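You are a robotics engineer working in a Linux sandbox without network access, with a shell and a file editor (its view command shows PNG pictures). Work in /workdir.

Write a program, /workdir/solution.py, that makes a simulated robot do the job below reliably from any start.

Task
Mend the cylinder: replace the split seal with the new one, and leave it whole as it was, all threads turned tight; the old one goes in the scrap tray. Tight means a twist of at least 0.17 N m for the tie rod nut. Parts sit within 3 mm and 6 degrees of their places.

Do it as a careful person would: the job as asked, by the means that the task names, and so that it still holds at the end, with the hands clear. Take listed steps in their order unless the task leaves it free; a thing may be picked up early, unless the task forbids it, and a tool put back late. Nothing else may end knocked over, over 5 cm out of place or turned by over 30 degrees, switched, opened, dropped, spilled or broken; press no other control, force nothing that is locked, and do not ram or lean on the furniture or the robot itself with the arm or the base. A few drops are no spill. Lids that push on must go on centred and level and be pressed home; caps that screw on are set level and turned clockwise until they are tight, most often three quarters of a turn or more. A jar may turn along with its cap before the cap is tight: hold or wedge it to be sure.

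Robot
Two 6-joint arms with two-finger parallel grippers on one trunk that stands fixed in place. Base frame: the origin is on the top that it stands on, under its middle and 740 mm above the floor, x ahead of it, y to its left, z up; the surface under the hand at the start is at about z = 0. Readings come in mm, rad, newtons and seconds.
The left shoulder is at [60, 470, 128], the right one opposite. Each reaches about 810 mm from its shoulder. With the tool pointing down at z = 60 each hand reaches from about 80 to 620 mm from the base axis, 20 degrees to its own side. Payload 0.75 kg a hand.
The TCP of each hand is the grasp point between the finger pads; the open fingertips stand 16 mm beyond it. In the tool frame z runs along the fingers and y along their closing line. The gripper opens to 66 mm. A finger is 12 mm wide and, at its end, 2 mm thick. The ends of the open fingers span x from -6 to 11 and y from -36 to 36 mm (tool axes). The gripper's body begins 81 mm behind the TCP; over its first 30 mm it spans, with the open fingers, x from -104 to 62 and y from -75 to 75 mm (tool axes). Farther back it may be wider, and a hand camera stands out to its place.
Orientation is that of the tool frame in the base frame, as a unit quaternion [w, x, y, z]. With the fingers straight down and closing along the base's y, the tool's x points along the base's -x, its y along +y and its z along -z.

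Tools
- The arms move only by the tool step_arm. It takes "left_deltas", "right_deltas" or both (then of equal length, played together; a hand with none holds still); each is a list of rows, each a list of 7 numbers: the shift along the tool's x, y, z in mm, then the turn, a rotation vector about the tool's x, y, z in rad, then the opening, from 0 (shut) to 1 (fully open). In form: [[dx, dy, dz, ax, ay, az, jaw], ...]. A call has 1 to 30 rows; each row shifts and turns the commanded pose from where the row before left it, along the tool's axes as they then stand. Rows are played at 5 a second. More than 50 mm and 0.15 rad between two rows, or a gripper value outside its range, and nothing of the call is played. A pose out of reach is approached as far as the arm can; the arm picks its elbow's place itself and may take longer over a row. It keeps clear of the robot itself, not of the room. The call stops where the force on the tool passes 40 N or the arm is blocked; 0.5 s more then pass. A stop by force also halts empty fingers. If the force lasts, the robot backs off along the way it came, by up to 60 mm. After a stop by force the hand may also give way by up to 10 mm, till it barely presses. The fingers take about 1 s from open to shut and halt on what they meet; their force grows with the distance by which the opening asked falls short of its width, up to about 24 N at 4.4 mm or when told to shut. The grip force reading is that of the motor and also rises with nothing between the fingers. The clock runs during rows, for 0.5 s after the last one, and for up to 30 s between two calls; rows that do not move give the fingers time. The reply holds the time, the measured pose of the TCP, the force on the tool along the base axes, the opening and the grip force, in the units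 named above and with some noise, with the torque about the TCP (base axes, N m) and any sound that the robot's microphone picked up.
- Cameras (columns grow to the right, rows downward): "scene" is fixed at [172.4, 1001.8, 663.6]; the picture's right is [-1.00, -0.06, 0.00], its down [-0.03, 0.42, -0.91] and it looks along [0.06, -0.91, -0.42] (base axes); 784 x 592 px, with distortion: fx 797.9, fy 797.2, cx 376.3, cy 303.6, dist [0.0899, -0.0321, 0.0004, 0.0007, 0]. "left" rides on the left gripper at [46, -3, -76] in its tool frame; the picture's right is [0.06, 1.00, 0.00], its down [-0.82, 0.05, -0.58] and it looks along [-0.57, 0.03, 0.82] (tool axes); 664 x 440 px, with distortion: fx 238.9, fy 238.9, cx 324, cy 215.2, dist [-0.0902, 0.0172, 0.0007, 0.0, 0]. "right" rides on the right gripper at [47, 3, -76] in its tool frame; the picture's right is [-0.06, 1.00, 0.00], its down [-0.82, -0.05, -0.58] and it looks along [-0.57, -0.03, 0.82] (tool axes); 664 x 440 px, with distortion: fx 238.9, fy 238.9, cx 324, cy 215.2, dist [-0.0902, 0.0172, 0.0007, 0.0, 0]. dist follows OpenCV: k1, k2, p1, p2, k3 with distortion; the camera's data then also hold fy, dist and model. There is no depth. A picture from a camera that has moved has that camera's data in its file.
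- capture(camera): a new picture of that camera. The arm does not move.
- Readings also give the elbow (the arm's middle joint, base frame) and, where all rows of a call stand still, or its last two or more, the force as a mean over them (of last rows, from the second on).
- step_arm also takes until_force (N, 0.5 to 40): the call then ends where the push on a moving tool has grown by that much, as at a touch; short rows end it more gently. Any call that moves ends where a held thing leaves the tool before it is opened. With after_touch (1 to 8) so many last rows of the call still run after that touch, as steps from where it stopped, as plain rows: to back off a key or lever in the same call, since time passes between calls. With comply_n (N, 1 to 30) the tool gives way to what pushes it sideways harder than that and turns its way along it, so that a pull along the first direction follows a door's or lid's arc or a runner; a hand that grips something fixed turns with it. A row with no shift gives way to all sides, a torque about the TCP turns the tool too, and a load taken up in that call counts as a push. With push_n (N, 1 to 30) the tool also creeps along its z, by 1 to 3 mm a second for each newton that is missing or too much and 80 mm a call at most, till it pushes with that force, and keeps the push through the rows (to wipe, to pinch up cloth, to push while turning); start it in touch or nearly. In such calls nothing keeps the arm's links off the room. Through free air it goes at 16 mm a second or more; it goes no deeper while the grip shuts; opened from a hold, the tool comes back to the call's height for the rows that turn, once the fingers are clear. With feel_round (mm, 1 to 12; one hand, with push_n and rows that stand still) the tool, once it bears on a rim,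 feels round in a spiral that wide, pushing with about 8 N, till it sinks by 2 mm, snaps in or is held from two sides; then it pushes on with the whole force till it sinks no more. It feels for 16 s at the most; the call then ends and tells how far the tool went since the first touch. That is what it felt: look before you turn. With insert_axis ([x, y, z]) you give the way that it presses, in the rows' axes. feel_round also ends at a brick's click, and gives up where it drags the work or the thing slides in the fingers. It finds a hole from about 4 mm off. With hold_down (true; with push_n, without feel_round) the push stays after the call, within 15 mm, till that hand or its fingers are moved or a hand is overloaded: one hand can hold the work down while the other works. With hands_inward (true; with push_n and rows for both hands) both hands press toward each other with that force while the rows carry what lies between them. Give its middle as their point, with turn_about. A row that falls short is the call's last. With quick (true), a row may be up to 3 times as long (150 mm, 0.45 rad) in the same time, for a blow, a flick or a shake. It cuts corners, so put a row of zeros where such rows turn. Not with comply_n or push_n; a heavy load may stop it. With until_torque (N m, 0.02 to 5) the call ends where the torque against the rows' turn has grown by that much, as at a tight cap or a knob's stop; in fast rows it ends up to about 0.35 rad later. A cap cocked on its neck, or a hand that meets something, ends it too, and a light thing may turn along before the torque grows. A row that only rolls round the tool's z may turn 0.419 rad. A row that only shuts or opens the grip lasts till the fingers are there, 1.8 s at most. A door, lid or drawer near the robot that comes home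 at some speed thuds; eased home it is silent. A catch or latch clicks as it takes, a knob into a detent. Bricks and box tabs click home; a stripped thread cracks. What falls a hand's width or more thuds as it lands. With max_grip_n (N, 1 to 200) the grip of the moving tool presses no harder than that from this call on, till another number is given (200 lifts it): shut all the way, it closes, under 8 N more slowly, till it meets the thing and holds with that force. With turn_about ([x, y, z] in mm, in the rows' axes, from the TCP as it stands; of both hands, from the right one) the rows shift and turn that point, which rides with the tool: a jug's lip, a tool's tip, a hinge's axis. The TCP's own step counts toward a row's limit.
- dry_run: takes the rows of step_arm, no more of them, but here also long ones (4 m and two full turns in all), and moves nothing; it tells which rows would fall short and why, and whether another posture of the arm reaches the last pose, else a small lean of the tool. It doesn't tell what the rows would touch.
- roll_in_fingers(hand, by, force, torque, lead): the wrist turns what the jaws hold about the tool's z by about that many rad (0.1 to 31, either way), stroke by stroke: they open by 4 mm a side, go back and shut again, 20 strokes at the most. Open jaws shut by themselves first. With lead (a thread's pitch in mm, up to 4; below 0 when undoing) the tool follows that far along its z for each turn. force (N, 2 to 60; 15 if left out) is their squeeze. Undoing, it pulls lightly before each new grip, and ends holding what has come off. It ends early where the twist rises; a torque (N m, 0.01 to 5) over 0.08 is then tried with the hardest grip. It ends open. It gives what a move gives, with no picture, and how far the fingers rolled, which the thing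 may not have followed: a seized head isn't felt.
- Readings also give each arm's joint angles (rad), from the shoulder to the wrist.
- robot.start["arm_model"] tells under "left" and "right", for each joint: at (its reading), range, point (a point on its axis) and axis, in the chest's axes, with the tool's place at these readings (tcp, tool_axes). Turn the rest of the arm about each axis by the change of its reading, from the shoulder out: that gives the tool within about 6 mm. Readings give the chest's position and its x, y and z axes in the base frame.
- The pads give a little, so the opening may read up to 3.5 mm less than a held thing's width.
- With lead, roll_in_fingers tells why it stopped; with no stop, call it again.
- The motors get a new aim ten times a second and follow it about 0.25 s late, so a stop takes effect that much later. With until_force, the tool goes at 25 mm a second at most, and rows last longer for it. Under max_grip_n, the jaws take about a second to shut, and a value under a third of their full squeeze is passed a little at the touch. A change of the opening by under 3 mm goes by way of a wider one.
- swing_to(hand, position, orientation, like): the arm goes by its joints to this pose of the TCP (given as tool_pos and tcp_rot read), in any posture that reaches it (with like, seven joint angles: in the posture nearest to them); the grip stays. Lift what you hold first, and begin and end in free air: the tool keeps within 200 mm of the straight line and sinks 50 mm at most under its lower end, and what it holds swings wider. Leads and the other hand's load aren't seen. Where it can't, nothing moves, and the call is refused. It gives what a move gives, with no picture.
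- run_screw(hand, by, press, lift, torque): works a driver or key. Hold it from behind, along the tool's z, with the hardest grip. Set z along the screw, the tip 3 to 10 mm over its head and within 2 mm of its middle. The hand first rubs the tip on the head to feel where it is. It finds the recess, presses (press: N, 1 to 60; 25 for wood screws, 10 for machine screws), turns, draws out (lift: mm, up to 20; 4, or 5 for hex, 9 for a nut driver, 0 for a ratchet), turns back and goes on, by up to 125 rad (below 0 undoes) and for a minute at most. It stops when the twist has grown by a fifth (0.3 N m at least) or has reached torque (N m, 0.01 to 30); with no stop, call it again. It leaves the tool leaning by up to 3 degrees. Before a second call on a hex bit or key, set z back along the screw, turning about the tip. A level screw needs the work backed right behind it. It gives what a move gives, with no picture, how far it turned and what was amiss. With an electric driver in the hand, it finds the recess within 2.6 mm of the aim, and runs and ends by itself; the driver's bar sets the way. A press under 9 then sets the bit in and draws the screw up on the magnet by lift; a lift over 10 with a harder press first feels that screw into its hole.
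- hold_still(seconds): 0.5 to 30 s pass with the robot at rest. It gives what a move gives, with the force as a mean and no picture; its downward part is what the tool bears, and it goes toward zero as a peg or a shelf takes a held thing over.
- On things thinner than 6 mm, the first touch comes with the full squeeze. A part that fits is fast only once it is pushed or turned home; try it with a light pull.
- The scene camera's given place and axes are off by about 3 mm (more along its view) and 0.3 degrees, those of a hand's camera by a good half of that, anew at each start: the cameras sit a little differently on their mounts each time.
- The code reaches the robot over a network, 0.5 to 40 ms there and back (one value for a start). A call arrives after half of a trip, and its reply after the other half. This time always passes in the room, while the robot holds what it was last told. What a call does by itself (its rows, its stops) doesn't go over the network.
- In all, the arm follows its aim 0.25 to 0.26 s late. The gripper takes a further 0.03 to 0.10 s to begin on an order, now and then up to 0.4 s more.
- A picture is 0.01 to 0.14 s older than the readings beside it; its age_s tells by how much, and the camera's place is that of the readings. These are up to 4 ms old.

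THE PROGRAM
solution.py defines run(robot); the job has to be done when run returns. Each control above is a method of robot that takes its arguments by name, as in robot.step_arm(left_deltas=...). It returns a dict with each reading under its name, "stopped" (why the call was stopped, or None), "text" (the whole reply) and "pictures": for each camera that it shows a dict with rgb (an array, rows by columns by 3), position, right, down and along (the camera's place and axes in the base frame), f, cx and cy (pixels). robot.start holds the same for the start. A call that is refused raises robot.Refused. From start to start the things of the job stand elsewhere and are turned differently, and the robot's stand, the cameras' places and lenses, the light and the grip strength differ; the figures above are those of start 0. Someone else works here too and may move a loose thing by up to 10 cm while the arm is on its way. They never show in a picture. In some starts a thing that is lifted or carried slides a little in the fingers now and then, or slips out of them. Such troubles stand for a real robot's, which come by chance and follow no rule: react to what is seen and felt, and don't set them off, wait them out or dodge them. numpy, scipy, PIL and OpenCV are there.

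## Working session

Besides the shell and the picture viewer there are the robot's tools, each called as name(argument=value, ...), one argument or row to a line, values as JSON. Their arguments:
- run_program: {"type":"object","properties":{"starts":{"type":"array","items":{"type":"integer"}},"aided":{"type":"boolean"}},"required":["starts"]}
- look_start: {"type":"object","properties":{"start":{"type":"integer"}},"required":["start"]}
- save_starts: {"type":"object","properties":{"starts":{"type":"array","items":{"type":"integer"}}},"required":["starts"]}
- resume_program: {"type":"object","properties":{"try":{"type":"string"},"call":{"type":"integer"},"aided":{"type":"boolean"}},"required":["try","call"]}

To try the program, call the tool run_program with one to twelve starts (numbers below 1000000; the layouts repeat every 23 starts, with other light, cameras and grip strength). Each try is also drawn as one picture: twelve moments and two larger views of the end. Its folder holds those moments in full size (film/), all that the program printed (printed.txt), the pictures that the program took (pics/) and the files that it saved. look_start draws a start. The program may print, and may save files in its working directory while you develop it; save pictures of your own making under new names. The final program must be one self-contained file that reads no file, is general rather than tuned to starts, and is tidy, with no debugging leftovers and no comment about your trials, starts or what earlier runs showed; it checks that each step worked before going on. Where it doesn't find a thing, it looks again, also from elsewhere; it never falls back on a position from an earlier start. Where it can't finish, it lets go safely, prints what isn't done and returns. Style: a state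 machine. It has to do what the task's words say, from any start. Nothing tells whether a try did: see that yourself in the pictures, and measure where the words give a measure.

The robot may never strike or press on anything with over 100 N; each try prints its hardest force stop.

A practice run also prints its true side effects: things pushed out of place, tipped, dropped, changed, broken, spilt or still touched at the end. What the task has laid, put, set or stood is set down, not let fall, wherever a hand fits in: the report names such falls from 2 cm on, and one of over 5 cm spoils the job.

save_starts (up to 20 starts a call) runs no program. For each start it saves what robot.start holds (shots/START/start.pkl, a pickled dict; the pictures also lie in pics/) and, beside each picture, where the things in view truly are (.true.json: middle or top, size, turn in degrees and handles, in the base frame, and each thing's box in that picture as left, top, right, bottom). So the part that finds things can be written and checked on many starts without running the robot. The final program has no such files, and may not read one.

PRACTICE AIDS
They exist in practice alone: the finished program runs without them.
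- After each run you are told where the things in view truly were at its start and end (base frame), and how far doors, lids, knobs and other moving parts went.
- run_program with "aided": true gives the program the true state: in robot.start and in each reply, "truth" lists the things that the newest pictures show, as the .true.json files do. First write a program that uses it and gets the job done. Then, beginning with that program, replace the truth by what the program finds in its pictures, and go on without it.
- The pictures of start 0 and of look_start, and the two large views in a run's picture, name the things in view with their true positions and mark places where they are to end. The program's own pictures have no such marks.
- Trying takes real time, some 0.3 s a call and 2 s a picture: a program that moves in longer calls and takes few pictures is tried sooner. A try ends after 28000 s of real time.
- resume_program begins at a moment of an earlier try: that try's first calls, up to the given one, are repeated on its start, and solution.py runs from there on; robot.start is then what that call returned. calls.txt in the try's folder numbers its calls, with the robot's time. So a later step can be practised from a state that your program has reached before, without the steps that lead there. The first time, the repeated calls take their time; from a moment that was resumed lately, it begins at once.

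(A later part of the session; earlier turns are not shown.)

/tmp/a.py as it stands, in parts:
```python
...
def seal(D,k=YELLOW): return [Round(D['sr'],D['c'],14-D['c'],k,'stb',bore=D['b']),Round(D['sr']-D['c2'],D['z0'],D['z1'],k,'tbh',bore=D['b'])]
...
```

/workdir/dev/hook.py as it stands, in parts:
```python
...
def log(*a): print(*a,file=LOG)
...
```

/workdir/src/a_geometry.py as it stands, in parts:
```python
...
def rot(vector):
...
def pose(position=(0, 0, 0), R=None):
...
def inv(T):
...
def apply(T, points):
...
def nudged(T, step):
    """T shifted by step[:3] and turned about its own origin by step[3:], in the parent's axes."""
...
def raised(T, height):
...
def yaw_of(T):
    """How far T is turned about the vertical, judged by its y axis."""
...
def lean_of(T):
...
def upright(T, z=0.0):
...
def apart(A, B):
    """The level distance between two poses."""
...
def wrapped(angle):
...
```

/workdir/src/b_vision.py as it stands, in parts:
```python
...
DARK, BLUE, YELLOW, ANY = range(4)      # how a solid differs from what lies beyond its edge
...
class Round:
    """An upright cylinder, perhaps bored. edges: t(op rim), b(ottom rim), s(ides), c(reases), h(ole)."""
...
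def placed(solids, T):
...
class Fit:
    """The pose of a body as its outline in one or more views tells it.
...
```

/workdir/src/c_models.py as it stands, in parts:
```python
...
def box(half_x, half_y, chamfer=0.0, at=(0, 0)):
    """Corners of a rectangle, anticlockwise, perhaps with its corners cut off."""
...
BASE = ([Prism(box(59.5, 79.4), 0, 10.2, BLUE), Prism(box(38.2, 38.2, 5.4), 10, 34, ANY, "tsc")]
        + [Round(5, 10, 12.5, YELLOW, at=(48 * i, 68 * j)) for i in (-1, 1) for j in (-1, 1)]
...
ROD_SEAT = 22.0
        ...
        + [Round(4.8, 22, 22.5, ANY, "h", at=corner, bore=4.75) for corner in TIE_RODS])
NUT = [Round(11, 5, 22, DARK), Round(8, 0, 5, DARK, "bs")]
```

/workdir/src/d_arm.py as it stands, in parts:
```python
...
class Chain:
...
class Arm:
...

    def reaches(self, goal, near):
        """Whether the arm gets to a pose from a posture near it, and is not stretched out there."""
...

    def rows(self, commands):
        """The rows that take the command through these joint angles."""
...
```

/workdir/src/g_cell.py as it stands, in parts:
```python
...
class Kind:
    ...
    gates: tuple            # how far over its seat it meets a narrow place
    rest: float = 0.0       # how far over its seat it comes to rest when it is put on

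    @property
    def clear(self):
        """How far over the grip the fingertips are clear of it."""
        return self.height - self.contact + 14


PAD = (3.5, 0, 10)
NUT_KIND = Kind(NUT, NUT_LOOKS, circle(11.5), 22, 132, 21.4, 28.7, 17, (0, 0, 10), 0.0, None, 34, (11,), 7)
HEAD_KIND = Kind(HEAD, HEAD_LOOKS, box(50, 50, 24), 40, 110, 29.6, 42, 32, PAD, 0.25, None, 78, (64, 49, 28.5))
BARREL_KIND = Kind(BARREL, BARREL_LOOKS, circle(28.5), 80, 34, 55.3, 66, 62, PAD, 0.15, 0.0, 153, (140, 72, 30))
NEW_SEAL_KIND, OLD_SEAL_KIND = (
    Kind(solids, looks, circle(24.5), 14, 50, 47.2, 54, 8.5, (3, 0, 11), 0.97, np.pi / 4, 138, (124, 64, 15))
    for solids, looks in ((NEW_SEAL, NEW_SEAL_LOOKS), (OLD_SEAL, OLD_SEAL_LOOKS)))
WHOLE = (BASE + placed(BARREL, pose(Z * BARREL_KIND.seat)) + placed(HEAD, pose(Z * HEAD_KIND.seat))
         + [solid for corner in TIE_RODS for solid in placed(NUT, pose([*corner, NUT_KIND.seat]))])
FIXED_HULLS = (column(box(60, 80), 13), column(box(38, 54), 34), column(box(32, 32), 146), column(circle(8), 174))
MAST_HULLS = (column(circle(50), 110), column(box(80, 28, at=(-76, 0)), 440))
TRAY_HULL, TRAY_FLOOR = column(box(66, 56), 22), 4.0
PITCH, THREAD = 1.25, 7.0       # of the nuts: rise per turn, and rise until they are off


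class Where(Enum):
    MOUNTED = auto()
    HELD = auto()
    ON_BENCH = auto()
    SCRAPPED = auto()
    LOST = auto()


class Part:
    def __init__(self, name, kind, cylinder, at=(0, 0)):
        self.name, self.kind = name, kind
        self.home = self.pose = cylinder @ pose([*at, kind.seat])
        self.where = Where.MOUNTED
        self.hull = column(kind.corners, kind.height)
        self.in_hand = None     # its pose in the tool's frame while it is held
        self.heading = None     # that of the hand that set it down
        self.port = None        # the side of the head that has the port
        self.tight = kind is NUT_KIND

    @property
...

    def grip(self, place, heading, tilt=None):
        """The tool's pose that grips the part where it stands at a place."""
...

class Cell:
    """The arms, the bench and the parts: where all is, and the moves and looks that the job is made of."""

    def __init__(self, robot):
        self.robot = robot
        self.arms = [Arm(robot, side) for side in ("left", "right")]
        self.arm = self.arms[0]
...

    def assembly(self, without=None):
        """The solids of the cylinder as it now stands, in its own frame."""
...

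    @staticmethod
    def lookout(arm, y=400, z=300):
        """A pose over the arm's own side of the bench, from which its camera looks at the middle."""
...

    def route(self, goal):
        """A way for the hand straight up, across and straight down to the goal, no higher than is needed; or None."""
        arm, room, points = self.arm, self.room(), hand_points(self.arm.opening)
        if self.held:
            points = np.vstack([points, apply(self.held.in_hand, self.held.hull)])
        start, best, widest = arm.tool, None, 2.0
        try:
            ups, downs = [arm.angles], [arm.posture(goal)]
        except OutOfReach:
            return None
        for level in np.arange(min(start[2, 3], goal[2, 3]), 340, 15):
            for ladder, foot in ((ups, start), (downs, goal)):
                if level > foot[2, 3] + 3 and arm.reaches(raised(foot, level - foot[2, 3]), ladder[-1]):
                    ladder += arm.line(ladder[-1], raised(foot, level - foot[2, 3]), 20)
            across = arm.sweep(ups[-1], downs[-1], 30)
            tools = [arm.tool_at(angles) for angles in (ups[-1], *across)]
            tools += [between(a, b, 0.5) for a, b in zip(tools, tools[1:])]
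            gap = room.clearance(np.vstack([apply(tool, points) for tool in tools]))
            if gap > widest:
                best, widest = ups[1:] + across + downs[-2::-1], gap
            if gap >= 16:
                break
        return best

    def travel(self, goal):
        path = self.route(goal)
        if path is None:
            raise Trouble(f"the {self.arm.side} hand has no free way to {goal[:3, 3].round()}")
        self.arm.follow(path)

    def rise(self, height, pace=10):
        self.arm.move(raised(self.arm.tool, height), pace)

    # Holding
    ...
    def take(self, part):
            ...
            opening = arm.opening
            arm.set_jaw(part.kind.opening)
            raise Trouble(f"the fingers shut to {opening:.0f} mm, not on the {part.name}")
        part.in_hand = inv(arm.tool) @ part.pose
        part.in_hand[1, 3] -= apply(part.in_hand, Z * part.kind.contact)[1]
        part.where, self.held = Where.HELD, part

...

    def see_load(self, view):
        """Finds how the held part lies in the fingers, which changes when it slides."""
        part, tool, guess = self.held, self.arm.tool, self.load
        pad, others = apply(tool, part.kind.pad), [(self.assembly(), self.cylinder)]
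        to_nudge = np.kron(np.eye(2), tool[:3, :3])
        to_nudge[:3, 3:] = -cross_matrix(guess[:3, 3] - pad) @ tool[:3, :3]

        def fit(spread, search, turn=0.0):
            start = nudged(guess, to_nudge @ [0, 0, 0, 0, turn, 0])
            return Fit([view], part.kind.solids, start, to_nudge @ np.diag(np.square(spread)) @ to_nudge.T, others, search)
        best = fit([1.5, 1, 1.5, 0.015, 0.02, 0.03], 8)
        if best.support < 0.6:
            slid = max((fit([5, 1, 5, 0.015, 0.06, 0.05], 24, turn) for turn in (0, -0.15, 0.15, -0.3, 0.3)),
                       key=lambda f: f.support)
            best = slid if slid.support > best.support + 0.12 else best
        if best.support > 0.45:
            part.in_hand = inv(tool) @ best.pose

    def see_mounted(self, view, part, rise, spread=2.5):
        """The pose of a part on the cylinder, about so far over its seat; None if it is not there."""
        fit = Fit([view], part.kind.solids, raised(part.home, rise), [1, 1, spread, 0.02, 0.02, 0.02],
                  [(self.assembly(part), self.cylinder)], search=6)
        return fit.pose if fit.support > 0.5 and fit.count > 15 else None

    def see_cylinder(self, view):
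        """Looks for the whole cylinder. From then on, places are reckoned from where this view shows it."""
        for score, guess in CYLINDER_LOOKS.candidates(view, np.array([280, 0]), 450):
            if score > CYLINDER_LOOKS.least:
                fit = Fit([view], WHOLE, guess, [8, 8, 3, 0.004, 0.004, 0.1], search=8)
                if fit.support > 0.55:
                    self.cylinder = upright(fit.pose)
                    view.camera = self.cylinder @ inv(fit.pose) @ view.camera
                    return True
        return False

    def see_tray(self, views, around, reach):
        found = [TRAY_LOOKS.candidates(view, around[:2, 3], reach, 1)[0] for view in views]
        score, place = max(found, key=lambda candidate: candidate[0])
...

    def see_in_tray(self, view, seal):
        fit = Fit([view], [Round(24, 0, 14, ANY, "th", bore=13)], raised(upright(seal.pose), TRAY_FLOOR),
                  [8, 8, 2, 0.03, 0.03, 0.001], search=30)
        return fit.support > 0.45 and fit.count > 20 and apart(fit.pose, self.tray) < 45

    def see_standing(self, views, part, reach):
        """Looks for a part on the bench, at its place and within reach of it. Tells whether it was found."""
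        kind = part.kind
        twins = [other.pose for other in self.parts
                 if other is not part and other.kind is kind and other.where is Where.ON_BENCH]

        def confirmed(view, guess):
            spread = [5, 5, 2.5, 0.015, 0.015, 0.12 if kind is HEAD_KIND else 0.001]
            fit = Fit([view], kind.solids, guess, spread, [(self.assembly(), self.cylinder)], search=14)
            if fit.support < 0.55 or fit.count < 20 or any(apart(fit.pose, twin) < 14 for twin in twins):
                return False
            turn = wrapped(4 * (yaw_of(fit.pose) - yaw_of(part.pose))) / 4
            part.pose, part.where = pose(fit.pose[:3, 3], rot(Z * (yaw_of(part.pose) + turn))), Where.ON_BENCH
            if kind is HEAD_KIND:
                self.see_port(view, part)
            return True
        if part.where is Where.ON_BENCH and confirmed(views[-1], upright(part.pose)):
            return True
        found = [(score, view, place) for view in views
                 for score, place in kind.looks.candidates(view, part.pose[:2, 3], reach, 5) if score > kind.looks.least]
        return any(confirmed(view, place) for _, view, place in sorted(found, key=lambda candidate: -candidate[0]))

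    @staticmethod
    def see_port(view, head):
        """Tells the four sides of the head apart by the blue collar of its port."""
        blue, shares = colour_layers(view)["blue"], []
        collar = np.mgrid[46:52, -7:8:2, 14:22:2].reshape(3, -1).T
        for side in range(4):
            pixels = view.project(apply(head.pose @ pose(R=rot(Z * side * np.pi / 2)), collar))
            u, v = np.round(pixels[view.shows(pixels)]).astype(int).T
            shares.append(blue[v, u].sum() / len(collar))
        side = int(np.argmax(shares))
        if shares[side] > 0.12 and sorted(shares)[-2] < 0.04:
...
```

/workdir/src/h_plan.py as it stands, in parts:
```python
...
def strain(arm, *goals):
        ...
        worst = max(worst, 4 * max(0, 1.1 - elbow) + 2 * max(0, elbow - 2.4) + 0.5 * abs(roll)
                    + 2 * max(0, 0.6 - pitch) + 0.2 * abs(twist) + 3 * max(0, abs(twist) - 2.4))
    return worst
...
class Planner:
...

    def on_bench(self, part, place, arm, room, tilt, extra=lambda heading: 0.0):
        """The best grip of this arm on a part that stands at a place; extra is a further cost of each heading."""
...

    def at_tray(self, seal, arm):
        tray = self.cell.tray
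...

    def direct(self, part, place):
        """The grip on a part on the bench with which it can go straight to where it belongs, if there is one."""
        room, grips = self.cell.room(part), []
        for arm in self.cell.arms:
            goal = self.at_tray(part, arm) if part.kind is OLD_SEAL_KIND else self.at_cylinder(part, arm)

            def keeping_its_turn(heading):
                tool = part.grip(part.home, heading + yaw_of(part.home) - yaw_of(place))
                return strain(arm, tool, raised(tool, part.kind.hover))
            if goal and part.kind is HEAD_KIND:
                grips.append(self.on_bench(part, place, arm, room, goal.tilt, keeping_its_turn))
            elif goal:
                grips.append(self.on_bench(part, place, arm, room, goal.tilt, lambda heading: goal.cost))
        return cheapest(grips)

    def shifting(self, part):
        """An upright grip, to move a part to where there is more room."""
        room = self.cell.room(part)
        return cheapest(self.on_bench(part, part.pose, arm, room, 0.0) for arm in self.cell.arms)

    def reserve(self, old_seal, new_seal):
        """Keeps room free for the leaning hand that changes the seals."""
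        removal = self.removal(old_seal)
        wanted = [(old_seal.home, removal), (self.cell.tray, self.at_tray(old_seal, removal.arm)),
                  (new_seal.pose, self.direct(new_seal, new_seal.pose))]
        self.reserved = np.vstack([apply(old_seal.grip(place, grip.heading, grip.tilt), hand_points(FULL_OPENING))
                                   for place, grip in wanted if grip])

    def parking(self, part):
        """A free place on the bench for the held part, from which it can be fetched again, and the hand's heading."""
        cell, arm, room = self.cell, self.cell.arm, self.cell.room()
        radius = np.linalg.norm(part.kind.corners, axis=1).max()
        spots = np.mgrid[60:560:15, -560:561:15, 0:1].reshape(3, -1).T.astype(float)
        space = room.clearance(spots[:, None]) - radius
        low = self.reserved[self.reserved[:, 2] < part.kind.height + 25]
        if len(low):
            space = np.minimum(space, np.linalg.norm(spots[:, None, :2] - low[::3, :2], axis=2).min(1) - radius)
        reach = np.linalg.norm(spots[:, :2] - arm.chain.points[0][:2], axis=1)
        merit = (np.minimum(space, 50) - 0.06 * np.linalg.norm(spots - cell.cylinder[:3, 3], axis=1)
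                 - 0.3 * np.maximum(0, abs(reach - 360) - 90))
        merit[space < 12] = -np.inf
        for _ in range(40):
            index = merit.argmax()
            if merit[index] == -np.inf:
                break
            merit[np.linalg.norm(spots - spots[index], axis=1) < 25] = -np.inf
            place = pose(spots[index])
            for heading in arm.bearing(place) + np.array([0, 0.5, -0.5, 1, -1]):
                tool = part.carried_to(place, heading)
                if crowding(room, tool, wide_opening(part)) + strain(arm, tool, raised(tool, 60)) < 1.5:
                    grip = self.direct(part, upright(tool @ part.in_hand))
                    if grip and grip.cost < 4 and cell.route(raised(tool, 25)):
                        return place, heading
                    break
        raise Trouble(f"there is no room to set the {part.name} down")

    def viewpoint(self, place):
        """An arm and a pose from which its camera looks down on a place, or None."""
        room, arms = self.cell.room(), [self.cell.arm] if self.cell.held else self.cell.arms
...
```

```bash
cd /workdir
cd tools; cat > heldfit.py <<'E'
from ov import *
import re,time
from multiprocessing import Pool
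cv2.setNumThreads(1)
NUT_FACE=[Round(10.25,22,22.05,ANY,'b'),Round(4.15,22,22.05,DARK,'tb'),Round(5.5,22,22.05,DARK,'tb')]
KIND={'nut':NUT_KIND,'head':HEAD_KIND,'barrel':BARREL_KIND,'split seal':OLD_SEAL_KIND,'new seal':NEW_SEAL_KIND}
def cases():
    out=[]
    for f in sorted(glob.glob('/workdir/runs/0[12][90]_start*/log.txt')):
        run=f.split('/')[3]
        for blk in open(f).read().split('\n== ')[1:]:
            name=' '.join(blk.split(' call')[0].split()[1:])
            for n in re.findall(r'sight (\d+) .* load ',blk): out.append((run,int(n),name))
    return out
def assembly(C,parts):
    S=BASE+placed(ROD,pose(Z*ROD_SEAT))
    for nm,w,T in parts:
        if w=='MOUNTED': S=S+placed(KIND['nut' if nm.startswith('nut') else nm].solids,inv(C)@T)
    return S
def true_of(truth,name,T):
    L=[t for t in truth if ('nut' if name.startswith('nut') else name) in t['name'] and 'centre' in t]
    return min(L,key=lambda t:np.linalg.norm(np.array(t['centre'])-T[:3,3])) if L else None
def see(view,tool,guess,kind,others,V):
    to=np.kron(np.eye(2),tool[:3,:3]); to[:3,3:]=-cross_matrix(guess[:3,3]-apply(tool,kind.pad))@tool[:3,:3]
    nut=kind is NUT_KIND; solids=kind.solids+(NUT_FACE if nut else [])
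    spread=to@np.diag(np.square(V['nut'] if nut else V['spread']))@to.T
    def fit(drop,turn): return Fit([view],solids,raised(nudged(guess,to@[0,0,0,0,turn,0]),-drop),spread,others,V['search'])
    best=fit(0,0); multi=0
    if best.support<V['good']:
        multi=1
        o=max((fit(d,t) for d in V['drops'] for t in V['turns']),key=lambda f:f.support)
        if o.support>best.support+V['margin']: best=o
    return best,multi
PERT=[(0,0),(4,0),(8,0),(0,.14),(5,-.12)]
def one(a):
    (run,n,name),V=a
    v,tool,C,parts,truth=load(run,n); T=[p[2] for p in parts if p[0]==name][0]; kind=KIND['nut' if name.startswith('nut') else name]
    t=true_of(truth,name,T)
    if t is None: return []
    zt=sum(t['foot_top_z'])/2
    if abs(apply(T,Z*kind.height/2)[2]-zt)>3 or abs(np.degrees(lean_of(T))-t['tilt'])>4: return []
    others=[(assembly(C,parts),C)]; res=[]
    to=np.kron(np.eye(2),tool[:3,:3]); to[:3,3:]=-cross_matrix(T[:3,3]-apply(tool,kind.pad))@tool[:3,:3]
    for k,(up,turn) in enumerate(PERT):
        if kind.height<20: up*=.5
        g=raised(nudged(T,to@[0,0,0,0,turn,0]),up); t0=time.process_time(); f,m=see(v,tool,g,kind,others,V); P=f.pose
        res.append((name[:3],k,apply(P,Z*kind.height/2)[2]-zt,np.degrees(lean_of(P))-t['tilt'],apart(P,T),f.support,m,time.process_time()-t0,run,n))
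    return res
def evaluate(V,step=6,show=False):
    cs=cases()[::step]
    with Pool(2) as p: R=sum(p.map(one,[(c,V) for c in cs]),[])
    for nm in ('nut','hea','bar','new','spl'):
        line=nm
        for k in range(len(PERT)):
            E=np.array([r[2:8] for r in R if r[0]==nm and r[1]==k]); bad=(abs(E[:,0])>2.2)|(abs(E[:,1])>3.5)|(E[:,2]>2)
            line+=' | bad %d/%d z%.1f s%.2f m%.1f'%(bad.sum(),len(E),E[~bad,0].std(),np.median(E[:,3]),E[:,4].mean())
        print(line,'t %.2f'%E[:,5].mean(),flush=True)
    if show: print([(r[0],r[1],*np.round(r[2:6],1).tolist(),r[8][4:],r[9]) for r in R if r[0]!='spl' and (abs(r[2])>2.2 or abs(r[3])>3.5 or r[4]>2)][:30])
V0=dict(nut=[2,1,3,.015,.12,.03],spread=[2,1,3,.015,.06,.03],search=6,good=.75,margin=.06,drops=(0,4,8),turns=(0,-.14,.14))
if __name__=='__main__':
    print(len(cases())); evaluate(V0,6,True)
E
time OMP_NUM_THREADS=1 python3 heldfit.py
```

```text
805
nut | bad 2/49 z0.5 s0.67 m1.0 | bad 3/49 z0.6 s0.67 m1.0 | bad 6/49 z0.6 s0.68 m1.0 | bad 1/49 z0.6 s0.66 m1.0 | bad 9/49 z0.6 s0.67 m1.0 t 0.92
hea | bad 0/23 z0.5 s0.83 m0.1 | bad 0/23 z0.5 s0.83 m0.1 | bad 0/23 z0.5 s0.83 m1.0 | bad 0/23 z0.5 s0.83 m0.5 | bad 0/23 z0.5 s0.83 m0.4 t 0.58
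bar | bad 0/18 z0.8 s0.81 m0.2 | bad 1/18 z0.8 s0.81 m1.0 | bad 0/18 z0.8 s0.81 m1.0 | bad 0/18 z0.8 s0.81 m1.0 | bad 0/18 z0.8 s0.79 m1.0 t 0.88
new | bad 1/17 z0.3 s0.86 m0.1 | bad 2/17 z0.3 s0.85 m0.1 | bad 1/17 z0.3 s0.86 m0.9 | bad 3/17 z0.3 s0.85 m0.6 | bad 1/17 z0.3 s0.86 m0.4 t 0.34
spl | bad 1/9 z0.5 s0.65 m0.7 | bad 2/9 z0.5 s0.65 m0.7 | bad 1/9 z0.7 s0.62 m1.0 | bad 1/9 z0.7 s0.64 m0.9 | bad 1/9 z0.6 s0.59 m1.0 t 0.71
[('nut', 0, 2.5, 2.9, 0.1, 0.7, 'start0', 525), ('nut', 1, 2.7, 3.1, 0.0, 0.7, 'start0', 525), ('nut', 2, 3.0, 3.3, 0.0, 0.7, 'start0', 525), ('nut', 3, 2.4, 2.6, 0.1, 0.7, 'start0', 525), ('nut', 4, 2.8, 3.3, 0.1, 0.7, 'start0', 525), ('nut', 1, 1.4, 4.0, 0.2, 0.7, 'start0', 598), ('nut', 2, 2.1, 4.2, 0.1, 0.7, 'start0', 598), ('nut', 4, 1.8, 4.1, 0.1, 0.7, 'start0', 598), ('new', 1, 0.9, 2.9, 2.9, 0.7, 'start10', 369), ('new', 3, -2.2, 5.8, 3.5, 0.6, 'start11', 352), ('nut', 2, 2.1, 3.9, 0.1, 0.7, 'start2', 177), ('nut', 4, 2.1, 3.9, 0.1, 0.7, 'start2', 177), ('nut', 2, 1.8, 4.6, 0.1, 0.6, 'start23', 180), ('nut', 4, 2.2, 4.3, 0.1, 0.7, 'start3', 463), ('nut', 2, 1.8, 4.3, 0.1, 0.7, 'start3', 587), ('nut', 4, 1.6, 4.2, 0.1, 0.7, 'start3', 587), ('nut', 4, 2.3, 3.1, 0.0, 0.6, 'start5', 123), ('new', 3, 1.5, 2.1, 3.6, 0.8, 'start5', 334), ('nut', 0, 2.8, 3.2, 0.1, 0.7, 'start6', 119), ('nut', 1, 3.0, 3.3, 0.0, 0.7, 'start6', 119), ('nut', 2, 3.3, 3.5, 0.1, 0.7, 'start6', 119), ('nut', 4, 3.1, 3.5, 0.0, 0.7, 'start6', 119), ('nut', 4, 2.2, 3.6, 0.1, 0.7, 'start7', 123), ('bar', 1, 3.7, -0.3, 0.1, 0.7, 'start7', 288), ('nut', 4, 2.2, 3.1, 0.1, 0.6, 'start9', 181), ('new', 0, -2.1, 3.8, 0.5, 0.8, 'start9', 355), ('new', 1, -2.1, 3.8, 0.3, 0.8, 'start9', 355), ('new', 2, -2.1, 3.8, 0.5, 0.8, 'start9', 355), ('new', 3, -2.0, 3.8, 1.1, 0.8, 'start9', 355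), ('new', 4, -2.0, 3.8, 0.6, 0.8, 'start9', 355)]
real	4m3.019s
user	7m7.045s
sys	0m2.994s
```

```bash
cd /workdir/tools; cat > heldfit2.py <<'E'
from heldfit import *
for sp in (.08,.04):
    V=dict(V0,nut=[2,1,3,.015,sp,.03],spread=[2,1,3,.015,sp,.03],good=.72); print(sp); evaluate(V,6)
E
cp -r ../src /tmp/src_old; (OMP_NUM_THREADS=1 python3 heldfit2.py > /tmp/heldfit2.txt 2>&1 &); sleep 3; cd ..; grep -n 'sight\|standing' runs/020_start10/log.txt | sed -n '/nut 3/,$p' | tail -32 | cut -c1-190; ls runs/020_start10/view6[5-9]* runs/020_start10/view7*
```

```text
1053:  sight 1079 l 0.75/139 fix [ 0.2  0.2  0.1 -0.  -0.   0. ] at [330.3 169.   81.8]
1054:  standing nut 3 True 0.55/49 [ 328.8  168.8    1.  -180.     0. ] [([331.0, 164.0], [-3.0, 25.0], 143.0, 90)] None
1055:  sight 1081 l 0.89/53 fix [-0.  -0.1 -0.1  0.1 -0.   0. ] at [328.3 167.9  45.1]
1056:  standing nut 3 False 0.45/62 0.39/61 [ 328.8  168.8    1.  -180.     0. ] [([331.0, 164.0], [-3.0, 25.0], 143.0, 90)] None
1059:  sight 1083 l 0.87/142 fix [ 0.  0.  0.  0. -0. -0.] at [287.1 213.  271. ]
1060:  standing nut 3 True 0.76/21 [328.8 167.9  -0.2 180.    0. ] [([331.0, 164.0], [-3.0, 25.0], 143.0, 90)] None
1063:  sight 1086 l 0.74/130 fix [ 0.3  0.2  0.2 -0.  -0.   0. ] at [332.  170.1  79.8]
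1064:  standing nut 3 False 0.42/50 0.45/49 [328.8 167.9  -0.2 180.    0. ] [([331.0, 164.0], [-3.0, 25.0], 143.0, 90)] None
1067:  sight 1088 l 0.86/138 fix [-0.   0.   0.   0.1  0.1 -0. ] at [286.9 213.8 268.8]
1068:  standing nut 3 True 0.00/0 0.76/21 [329.1 167.6  -0.3 180.    0. ] [([331.0, 164.0], [-3.0, 25.0], 143.0, 90)] None
1071:  sight 1091 l 0.74/136 fix [ 0.2  0.1  0.1 -0.  -0.   0. ] at [330.6 168.1  81.4]
1072:  standing nut 3 False 0.51/49 0.43/49 [329.1 167.6  -0.3 180.    0. ] [([331.0, 164.0], [-3.0, 25.0], 143.0, 90)] None
1075:  sight 1093 l 0.87/145 fix [ 0. -0.  0. -0. -0.  0.] at [287.4 210.9 271.5]
1076:  standing nut 3 True 0.81/21 [328.6 167.7  -0.2 180.    0. ] [([331.0, 164.0], [-3.0, 25.0], 143.0, 90)] None
1079:  sight 1096 l 0.74/142 fix [ 0.1  0.2  0.2 -0.   0.  -0. ] at [330.9 168.7  82.6]
1080:  standing nut 3 True 0.55/49 [ 328.9  168.8    0.9 -180.     0. ] [([331.0, 164.0], [-3.0, 25.0], 143.0, 90)] None
1081:  sight 1098 l 0.87/60 fix [ 0.1 -0.  -0.1  0.1 -0.   0. ] at [328.2 168.3  47.8]
1082:  standing nut 3 False 0.44/61 0.39/61 [ 328.9  168.8    0.9 -180.     0. ] [([331.0, 164.0], [-3.0, 25.0], 143.0, 90)] None
1085:  sight 1100 l 0.86/143 fix [-0. -0.  0. -0. -0. -0.] at [290.1 214.5 271.2]
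1086:  standing nut 3 True 0.67/21 [329.3 167.6  -0.2 180.    0. ] [([331.0, 164.0], [-3.0, 25.0], 143.0, 90)] None
1089:  sight 1103 l 0.76/141 fix [ 0.2  0.2  0.3 -0.1  0.   0. ] at [328.8 166.   80.3]
1090:  standing nut 3 False 0.47/49 0.47/49 [329.3 167.6  -0.2 180.    0. ] [([331.0, 164.0], [-3.0, 25.0], 143.0, 90)] None
1093:  sight 1105 l 0.86/141 fix [-0.   0.1 -0.   0.1  0.  -0. ] at [288.9 212.4 268.5]
1094:  standing nut 3 True 0.00/0 0.76/21 [328.7 168.1  -0.2 180.    0. ] [([331.0, 164.0], [-3.0, 25.0], 143.0, 90)] None
1097:  sight 1108 l 0.73/127 fix [-0.3  0.1  0.   0.   0.1 -0.1] at [329.7 168.9  76.1]
1098:  standing nut 3 True 0.58/50 [ 328.4  168.9    0.7 -180.     0. ] [([331.0, 164.0], [-3.0, 25.0], 143.0, 90)] None
1099:  sight 1110 l 0.91/54 fix [-0.  -0.1 -0.   0.1 -0.   0. ] at [328.  171.1  49.3]
1100:  standing nut 3 True 0.56/61 [ 327.4  170.2    1.9 -180.     0. ] [([331.0, 164.0], [-3.0, 25.0], 143.0, 90)] None
1106:  sight 1118 l 0.16/37 0.24/42 0.17/40 0.20/49 0.22/54 0.31/58 0.82/99 fix [ 0.3  0.1  0.1 -0.  -0.1  0.1] at [326.7 168.6  66. ] load [327.2 168.3  38.  179.9   0.2] slid [0. 0. 0. 0. 
1109:  sight 1120 l 0.19/37 0.21/38 0.19/37 0.31/39 0.14/49 0.24/49 0.81/135 fix [-0.1 -0.  -0.2  0.   0.  -0. ] at [238.5 154.8  54.1] load [ 239.3  154.7   26.2 -152.3    0.2] slid [0. 0. 
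1111:  sight 1125 l 0.79/173 fix [ 0.1 -0.1  0.   0.  -0.1  0. ] at [237.4 160.   73.3]
1112:  standing nut 3 False 0.41/51 0.39/51 [ 238.9  156.3    0.  -152.3    0. ] [([245.0, 155.0], [-3.0, 25.0], 178.0, 90)] None
runs/020_start10/view654.pkl
runs/020_start10/view66.pkl
runs/020_start10/view661.pkl
runs/020_start10/view664.pkl
runs/020_start10/view666.pkl
runs/020_start10/view669.pkl
runs/020_start10/view671.pkl
runs/020_start10/view674.pkl
runs/020_start10/view676.pkl
runs/020_start10/view679.pkl
runs/020_start10/view681.pkl
runs/020_start10/view684.pkl
runs/020_start10/view686.pkl
runs/020_start10/view688.pkl
runs/020_start10/view69.pkl
runs/020_start10/view691.pkl
runs/020_start10/view693.pkl
runs/020_start10/view696.pkl
runs/020_start10/view698.pkl
runs/020_start10/view7.pkl
runs/020_start10/view701.pkl
runs/020_start10/view703.pkl
runs/020_start10/view706.pkl
runs/020_start10/view708.pkl
runs/020_start10/view710.pkl
runs/020_start10/view713.pkl
runs/020_start10/view715.pkl
runs/020_start10/view718.pkl
runs/020_start10/view720.pkl
runs/020_start10/view722.pkl
runs/020_start10/view725.pkl
runs/020_start10/view727.pkl
runs/020_start10/view730.pkl
runs/020_start10/view732.pkl
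runs/020_start10/view735.pkl
runs/020_start10/view737.pkl
runs/020_start10/view74.pkl
runs/020_start10/view740.pkl
runs/020_start10/view742.pkl
runs/020_start10/view745.pkl
runs/020_start10/view747.pkl
runs/020_start10/view749.pkl
runs/020_start10/view752.pkl
runs/020_start10/view754.pkl
runs/020_start10/view756.pkl
runs/020_start10/view759.pkl
runs/020_start10/view761.pkl
runs/020_start10/view764.pkl
runs/020_start10/view766.pkl
runs/020_start10/view769.pkl
runs/020_start10/view771.pkl
runs/020_start10/view774.pkl
runs/020_start10/view776.pkl
runs/020_start10/view778.pkl
runs/020_start10/view78.pkl
runs/020_start10/view781.pkl
runs/020_start10/view783.pkl
runs/020_start10/view786.pkl
runs/020_start10/view788.pkl
runs/020_start10/view791.pkl
runs/020_start10/view793.pkl
runs/020_start10/view796.pkl
runs/020_start10/view798.pkl
```

```bash
cd /workdir; cat /tmp/heldfit2.txt; python3 - <<'E'
import re,glob
import numpy as np
R=[]
for f in sorted(glob.glob('/workdir/runs/0[12][90]_start*/log.txt')):
    for blk in open(f).read().split('\n== ')[1:]:
        if blk.startswith('SCREW'):
            m=re.findall(r'mounted nut \d (\S+) \[ *(\S+) +(\S+) +(\S+) .*?\], \[([\d.]+),',blk)
            turns=sum(float(x) for x in re.findall(r'roll \d+ 5.70 (\S+)',blk))/6.283
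            if m: R.append(f'{m[-1][0][:4]} {m[-1][3]} ({m[-1][4][:3]}) {turns:.1f}')
print(' | '.join(R))
E
```

```text
0.08
0.97 0.4 (132) 6.3 | 1.00 0.9 (132) 5.8 | 0.94 0.3 (132) 6.0 | 0.84 0.7 (132) 6.0 | 0.90 0.4 (132) 6.2 | 1.00 -0.1 (132) 6.0 | 0.76 -0.1 (132) 6.1 | 0.92 -0.3 (132) 6.0 | 0.76 -0.2 (132) 6.2 | 0.97 1.3 (132) 5.8 | 0.92 -1.1 (132) 6.4 | 0.90 0.6 (132) 5.8 | 0.81 -0.3 (132) 6.0 | 0.97 0.4 (132) 6.0 | 0.86 0.4 (132) 6.2 | 1.00 0.7 (132) 5.8 | 0.89 0.7 (132) 6.0 | 0.88 0.8 (132) 6.0 | 0.95 -0.7 (132) 6.4 | 1.00 0.9 (133) 5.7 | 0.90 0. (132) 6.0 | 0.89 0.3 (132) 5.9 | 0.87 -0. (132) 6.2 | 0.98 1.7 (132) 5.7 | 0.87 0.4 (132) 6.0 | 0.89 0.8 (132) 6.0 | 1.00 0.1 (132) 6.2 | 0.98 0.9 (132) 5.8 | 0.87 0.5 (132) 6.0 | 0.92 0.5 (132) 6.1 | 0.77 0.2 (132) 6.3 | 0.98 0.6 (132) 5.8 | 0.87 0.4 (132) 6.0 | 0.98 0.8 (132) 6.0 | 0.92 0.5 (132) 6.2 | 0.87 0.6 (132) 6.0 | 0.89 -0.2 (132) 6.4 | 1.00 0.3 (132) 5.7 | 0.86 -0. (132) 6.0 | 0.90 -0.4 (132) 6.0 | 0.79 -0.4 (132) 6.3 | 1.00 -0.3 (132) 6.0 | 0.75 -0.7 (132) 6.1 | 0.82 -0.5 (132) 6.0
```

```bash
cd /workdir; python3 - <<'E'
import re
def sub(path,old,new,count=1):
    s=open(path).read(); assert s.count(old)>=1,(path,old[:60]); 
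    if count==1: assert s.count(old)==1,(path,old[:60],s.count(old))
    open(path,'w').write(s.replace(old,new))
def between(path,a,b,new):
    s=open(path).read(); i=s.index(a); j=s.index(b,i) if b else len(s); open(path,'w').write(s[:i]+new+s[j:])

sub('src/c_models.py','''NUT = [Round(11, 5, 22, DARK), Round(8, 0, 5, DARK, "bs")]''','''NUT = [Round(11, 5, 22, DARK), Round(8, 0, 5, DARK, "bs")]
NUT_FACE = [Round(10.25, 22, 22.05, ANY, "b"), Round(5.5, 22, 22.05, DARK, "tb"), Round(4.15, 22, 22.05, DARK, "tb")]''')

# ---- arm
between('src/d_arm.py','    def reaches(self, goal, near):','    def rows(self','''    def climb(self, angles, height):
        """Joint angles that take the tool straight up from a posture, or else by the shoulder alone.

        Tells also whether the way is straight."""
        try:
            path = self.line(angles, raised(self.tool_at(angles), height), 20)
            if path[-1][2] > 0.5:
                return path, True
        except OutOfReach:
            pass
        return [angles + np.eye(6)[1] * height / self.chain.forward(angles)[1][2, 1]], False

''')

# ---- cell
g='src/g_cell.py'
sub(g,'''    rest: float = 0.0       # how far over its seat it comes to rest when it is put on

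    @property
    def clear(self):
        """How far over the grip the fingertips are clear of it."""
        return self.height - self.contact + 14
''','''    rest: float = 0.0       # how far over its seat it comes to rest when it is put on
    details: tuple = ()     # further solids, which show only from as near as the fingers
''')
between(g,'NUT_KIND = Kind','WHOLE = ','''NUT_KIND = Kind(NUT, NUT_LOOKS, circle(11.5), 22, 132, 21.4, 28.7, 17, (0, 0, 10), 0.0, None, 34, (11,), 7, NUT_FACE)
HEAD_KIND = Kind(HEAD, HEAD_LOOKS, box(50, 50, 24), 40, 110, 29.6, 42, 32, PAD, 0.25, None, 84, (64, 49, 28.5))
BARREL_KIND = Kind(BARREL, BARREL_LOOKS, circle(28.5), 80, 34, 55.3, 66, 62, PAD, 0.15, 0.0, 163, (140, 72, 30))
NEW_SEAL_KIND, OLD_SEAL_KIND = (
    Kind(solids, looks, circle(24.5), 14, 50, 47.2, 54, 11, (3, 0, 11), 0.97, np.pi / 4, 138, (124, 64, 15))
    for solids, looks in ((NEW_SEAL, NEW_SEAL_LOOKS), (OLD_SEAL, OLD_SEAL_LOOKS)))
''')
sub(g,'''PITCH, THREAD = 1.25, 7.0       # of the nuts: rise per turn, and rise until they are off
''','''PITCH, THREAD = 1.25, 7.0       # of the nuts: rise per turn, and rise until they are off
SEATED = 2.5                    # the most that a part on its seat may seem to stand over it
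LEAN_BACK, LEAN_ON = -0.6, 0.97  # how far a hand at the bench can lean each way: a quarter turn in all
FALLEN_NUTS = [pose(Z * 11, rot(Z * azimuth) @ rot(Y * lean)) @ pose(-Z * 11)
               for lean, azimuth in ((np.pi, 0), *((np.pi / 2, k * np.pi / 6) for k in range(12)))]


def fallen(T):
    return lean_of(T) > np.pi / 4
''')
sub(g,'''    LOST = auto()
''','''    LOST = auto()
    GIVEN_UP = auto()
''')
between(g,'    def grip(self, place, heading','class Cell:','''    @property
    def middle(self):
        return self.pose @ pose(Z * self.kind.height / 2)

    @property
    def clear(self):
        """How far over the grip the fingertips are clear of it."""
        return self.kind.height - self.hold(self.pose)[0] + 14

    def hold(self, place):
        """The height on it and the point of the tool at which it is held when it rests at a place."""
        return (self.kind.height / 2 + 1, PAD) if fallen(place) else (self.kind.contact, self.kind.pad)

    def grip(self, place, heading, tilt=None):
        """The tool's pose that grips the part where it rests at a place."""
        axes = hand_axes(heading, self.kind.tilt if tilt is None else tilt)
        contact, pad = self.hold(place)
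        return pose(apply(place, Z * contact), axes) @ pose(-np.array(pad))

    def carried_to(self, place, heading=None):
        """The tool's pose that brings the held part to a place, turned there so that the hand has the heading."""
        tool = place @ inv(self.in_hand)
        if heading is None:
            return tool
        return pose(place[:3, 3], rot(Z * (heading - yaw_of(tool))) @ place[:3, :3]) @ inv(self.in_hand)

    def lowered_on(self, spot, heading, tilt=None):
        """The tool's pose at which the held part touches down on a spot.

        If no tilt is given, the part stands upright, or as near to that by quarter turns as the hand can lean."""
        if tilt is None:
            tilts = np.arctan2(-self.in_hand[0, 2], -self.in_hand[2, 2]) + np.array([0, -1, 1, -2, 2]) * np.pi / 2
            tilt = next(t for t in tilts if LEAN_BACK - 0.25 < t < LEAN_ON + 0.25).clip(LEAN_BACK - 0.05, LEAN_ON + 0.03)
        axes = hand_axes(heading, tilt)
        hull = apply(pose(R=axes) @ self.in_hand, self.hull)
        return pose(spot - [*hull[:, :2].mean(0), hull[:, 2].min()], axes)

    def at_rest(self, T, ground=0.0):
        """The pose in which it comes to rest from T on level ground: upright, on its side or on its top."""
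        if not fallen(T):
            return upright(T, ground)
        half, lean = self.kind.height / 2, round(lean_of(T) / (np.pi / 2)) * np.pi / 2
        return (pose([*apply(T, Z * half)[:2], ground + half], rot(Z * np.arctan2(T[1, 2], T[0, 2])) @ rot(Y * lean))
                @ pose(-Z * half))


''')
sub(g,'''    def assembly(self, without=None):''','''    def in_tray(self, T):
        return self.tray is not None and (abs(apply(inv(self.tray), T[:3, 3])[:2]) < [55, 45]).all()

    def ground(self, T):
        """The height of the level ground under a place: the base plate, the tray or the bench."""
        if (abs(apply(inv(self.cylinder), T[:3, 3])[:2]) < [60, 80]).all():
            return 10.0
        return TRAY_FLOOR if self.in_tray(T) else 0.0

    def assembly(self, without=None):''')
between(g,'    def route(self, goal):','    def travel(self','''    def route(self, goal):
        """A way for the hand up, across and down to the goal, no higher than is needed; or None."""
        arm, room, points = self.arm, self.room(), hand_points(self.arm.opening)
        if self.held:
            points = np.vstack([points, apply(self.held.in_hand, self.held.hull)])
        try:
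            ladders = [[arm.angles], [arm.posture(goal)]]
        except OutOfReach:
            return None
        floor, best, best_merit = min(apart(arm.tool, goal), self.FLOOR), None, 2.5
        bent = [[], []]
        for level in np.arange(min(arm.tool[2, 3], goal[2, 3]), 350, 15):
            for ladder, off_plumb in zip(ladders, bent):
                height = level - arm.tool_at(ladder[-1])[2, 3]
                if height > 3:
                    rungs, straight = arm.climb(ladder[-1], height)
                    ladder += rungs
                    off_plumb += rungs if off_plumb or not straight else []
            ups, downs = ladders
            across = arm.sweep(ups[-1], downs[-1], 30)
            tools = [arm.tool_at(angles) for angles in (ups[-1], *across)]
            tools += [between(a, b, 0.5) for a, b in zip(tools, tools[1:])]
            swept = np.vstack([apply(tool, points) for tool in tools]) - Z * self.SAG
            gap = min(room.clearance(apply(arm.tool_at(angles), points)) for angles in (*bent[0], *bent[1], ups[-1]))
            gap = min(gap, room.clearance(swept), 16)
            merit = gap + 0.001 * min(swept[:, 2].min(), floor)
            if merit > best_merit:
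                best, best_merit = ups[1:] + across + downs[-2::-1], merit
            if gap == 16 and swept[:, 2].min() >= floor:
                break
        return best

''')
sub(g,'''    def __init__(self, robot):
        self.robot = robot
        self.arms''','''    FLOOR, SAG = 70.0, 8.0      # how high a hand crosses the bench, and how far it and its load may hang under that

    def __init__(self, robot):
        self.robot = robot
        self.arms''')
sub(g,'''            arm.set_jaw(part.kind.opening)
            raise Trouble(f"the fingers shut to {opening:.0f} mm, not on the {part.name}")
        part.in_hand = inv(arm.tool) @ part.pose
        part.in_hand[1, 3] -= apply(part.in_hand, Z * part.kind.contact)[1]
''','''            arm.set_jaw(part.kind.opening)
            raise Trouble(f"the fingers shut to {opening:.0f} mm, not on the {part.name}")
        part.in_hand = inv(arm.tool) @ part.pose
        part.in_hand[1, 3] -= apply(part.in_hand, Z * part.hold(part.pose)[0])[1]
''')
between(g,'    def see_load(self, view):','    def see_cylinder','''    def see_load(self, view):
        """Finds how the held part lies in the fingers, where it may slide down and swing about the pads."""
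        part, tool, guess = self.held, self.arm.tool, self.load
        solids, others = [*part.kind.solids, *part.kind.details], [(self.assembly(), self.cylinder)]
        to_nudge = np.kron(np.eye(2), tool[:3, :3])
        to_nudge[:3, 3:] = -cross_matrix(guess[:3, 3] - apply(tool, part.kind.pad)) @ tool[:3, :3]
        spread = to_nudge @ np.diag(np.square([2, 1, 3, 0.015, 0.08, 0.03])) @ to_nudge.T

        def fit(drop, swing):
            start = raised(nudged(guess, to_nudge @ [0, 0, 0, 0, swing, 0]), -drop)
            return Fit([view], solids, start, spread, others, search=6)
        best = fit(0, 0)
        if best.support < 0.72:
            slid = max((fit(drop, swing) for drop in (0, 4, 8) for swing in (0, -0.14, 0.14)), key=lambda f: f.support)
            best = slid if slid.support > best.support + 0.06 else best
        if best.support > 0.45:
            part.in_hand = inv(tool) @ best.pose

    def rod_follows(self, view):
        """Whether the piston rod has come up with the held seal."""
        others = [(self.held.kind.solids, self.load), (BASE, self.cylinder)]
        stayed, lifted = (Fit([view], ROD, T, [1, 1, 1, 0.01, 0.01, 0.001], others, search=3)
                          for T in (raised(self.cylinder, ROD_SEAT), self.load @ pose(Z * (ROD_SEAT - self.held.kind.seat))))
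        return lifted.support > stayed.support + 0.15

    def see_mounted(self, view, part, rises):
        """Looks for a part on the cylinder, at about these heights over its seat. Tells whether it was found."""
        others = [(self.assembly(part), self.cylinder)]
        fit = max((Fit([view], part.kind.solids, raised(part.home, rise), [1, 1, 3, 0.02, 0.02, 0.03], others, search=6)
                   for rise in rises), key=lambda f: f.support)
        if fit.support < 0.5 or fit.count < 15:
            return False
        rise = fit.pose[2, 3] - part.home[2, 3]
        part.where, part.pose = Where.MOUNTED, raised(part.home, rise * (rise > SEATED))
        return True

''')
between(g,'    def see_in_tray','    @staticmethod\n    def see_port','''    def see_in_tray(self, view, seal):
        fit = Fit([view], [Round(24, 0, 14, ANY, "th", bore=13)], upright(seal.pose, TRAY_FLOOR),
                  [8, 8, 2, 0.03, 0.03, 0.001], search=30)
        return fit.support > 0.45 and fit.count > 20 and self.in_tray(fit.pose)

    def see_standing(self, views, part, reach):
        """Looks for a part on the bench, at its place and within reach of it. Tells whether it was found."""
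        kind, others = part.kind, [(self.assembly(), self.cylinder)]
        twins = [other.middle for other in self.parts
                 if other is not part and other.kind is kind and other.where is Where.ON_BENCH]

        def fitted(view, guess):
            turn = 0.2 if fallen(guess) else 0.12 if kind is HEAD_KIND else 0.001
            return Fit([view], kind.solids, part.at_rest(guess, self.ground(guess)), [5, 5, 2.5, 0.015, 0.015, turn],
                       others, search=14)

        def confirmed(view, guess):
            fit = fitted(view, guess)
            if kind is NUT_KIND and fit.support < 0.8:
                under = pose([*apply(fit.pose, Z * kind.height / 2)[:2], 0])
                fit = max(fit, *(fitted(view, under @ T) for T in (np.eye(4), *FALLEN_NUTS)), key=lambda f: f.support)
            middle = fit.pose @ pose(Z * kind.height / 2)
            if fit.support < 0.55 or fit.count < 20 or any(apart(middle, twin) < 14 for twin in twins):
                return False
            turn = wrapped(4 * (yaw_of(fit.pose) - yaw_of(part.pose))) / 4
            standing = pose(fit.pose[:3, 3], rot(Z * (yaw_of(part.pose) + turn)))
            part.pose, part.where = fit.pose if fallen(fit.pose) else standing, Where.ON_BENCH
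            if kind is HEAD_KIND:
                self.see_port(view, part)
            return True
        if part.where is Where.ON_BENCH and confirmed(views[-1], part.pose):
            return True
        found = [(score, view, place) for view in views
                 for score, place in kind.looks.candidates(view, part.pose[:2, 3], reach, 5) if score > kind.looks.least]
        return any(confirmed(view, place) for _, view, place in sorted(found, key=lambda candidate: -candidate[0]))

''')

# ---- planner
h='src/h_plan.py'
sub(h,'2 * max(0, 0.6 - pitch)','4 * max(0, 0.7 - pitch)')
between(h,'    def on_bench(self','    def at_tray','''    def on_bench(self, part, place, arm, room, tilt, extra=lambda heading: 0.0, headings=HEADINGS):
        """The best grip of this arm on a part that rests at a place; extra is a further cost of each heading."""
        grips, best = [], None
        for heading in headings:
            aside = abs(wrapped(heading - arm.bearing(place)))
            if aside < 2.7:
                cost = crowding(room, part.grip(place, heading, tilt), wide_opening(part)) + 0.1 * aside
                grips.append(Grip(cost - 0.5 * (heading == part.heading), arm, heading, tilt))
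        for grip in sorted(grips, key=lambda grip: grip.cost):
            if grip.cost < (best.cost if best else np.inf):
                tool = part.grip(place, grip.heading, tilt)
                grip.cost += strain(arm, tool, raised(tool, 70))
                grip.cost += extra(grip.heading) if grip.cost < np.inf else 0
                best = cheapest([best, grip])
        return best

''')
between(h,'    def direct(self','    def reserve','''    def direct(self, part, place):
        """The grip on a part on the bench with which it can go straight to where it belongs, if there is one."""
        room, grips = self.cell.room(part), []
        headings = (*HEADINGS, *([] if part.heading is None else [part.heading]))
        for arm in self.cell.arms:
            goal = self.at_tray(part, arm) if part.kind is OLD_SEAL_KIND else self.at_cylinder(part, arm)

            def onward(heading):
                if part.kind is not HEAD_KIND:
                    return goal.cost
                tool = part.grip(part.home, heading + yaw_of(part.home) - yaw_of(place))
                return strain(arm, tool, raised(tool, part.kind.hover))
            if goal:
                grips.append(self.on_bench(part, place, arm, room, goal.tilt, onward, headings))
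        return cheapest(grips)

    def righting(self, part, place):
        """The grip on a fallen part from which leaning the hand the other way turns it a quarter toward upright."""
        room, top = self.cell.room(part), np.arctan2(place[1, 2], place[0, 2])
        on_its_top = place[2, 2] < -0.7
        return cheapest(self.on_bench(part, place, arm, room, tilt, headings=HEADINGS if on_its_top else [heading])
                        for arm in self.cell.arms for tilt, heading in ((LEAN_BACK, top), (LEAN_ON, top + np.pi)))

    def fetching(self, part, place):
        return self.righting(part, place) if fallen(place) else self.direct(part, place)

    def shifting(self, part):
        """Any grip on a part, to move it to where there is more room; the hand leans only if it has to."""
        room, place, headings = self.cell.room(part), part.pose, HEADINGS
        if abs(place[2, 2]) < 0.7:
            headings = np.arctan2(place[1, 2], place[0, 2]) + np.array([0, np.pi])
        return cheapest(self.on_bench(part, place, arm, room, tilt, lambda heading: 2 * abs(tilt), headings)
                        for arm in self.cell.arms for tilt in (0.0, 0.5, LEAN_ON))

''')
between(h,'    def parking(self','    def viewpoint','''    def parking(self, part):
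        """The tool's pose that sets the held part on a free spot of the bench, from which it can be fetched again."""
        cell, arm, room = self.cell, self.cell.arm, self.cell.room()
        radius = np.linalg.norm(part.kind.corners, axis=1).max()
        spots = np.mgrid[60:560:15, -560:561:15, 0:1].reshape(3, -1).T.astype(float)
        space = room.clearance(spots[:, None]) - radius
        low = self.reserved[self.reserved[:, 2] < part.kind.height + 25]
        if len(low):
            space = np.minimum(space, np.linalg.norm(spots[:, None, :2] - low[::3, :2], axis=2).min(1) - radius)
        reach = np.linalg.norm(spots[:, :2] - arm.chain.points[0][:2], axis=1)
        merit = (np.minimum(space, 50) - 0.06 * np.linalg.norm(spots - cell.cylinder[:3, 3], axis=1)
                 - 0.3 * np.maximum(0, abs(reach - 360) - 90))
        merit[space < 12] = -np.inf
        for _ in range(40):
            spot = spots[merit.argmax()]
            if merit.max() == -np.inf:
                break
            merit[np.linalg.norm(spots - spot, axis=1) < 25] = -np.inf
            for heading in arm.bearing(pose(spot)) + np.array([0, 0.5, -0.5, 1, -1, 1.5, -1.5]):
                tool = part.lowered_on(spot, heading)
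                if crowding(room, tool, wide_opening(part)) + strain(arm, tool, raised(tool, 60)) < 1.5:
                    place = part.at_rest(tool @ part.in_hand)
                    grip = self.fetching(part, place)
                    if grip and grip.cost < 4 and cell.route(raised(tool, 25)):
                        return spot, heading
                    if not fallen(place):
                        break
        raise Trouble(f"there is no room to set the {part.name} down")

''')
sub(h,'"""The tool\'s pose that sets the held part on a free spot of the bench, from which it can be fetched again."""','"""A free spot on the bench for the held part, from which it can be fetched again, and the hand\'s heading."""')
E
cat /tmp/heldfit2.txt
```

```text
0.08
```

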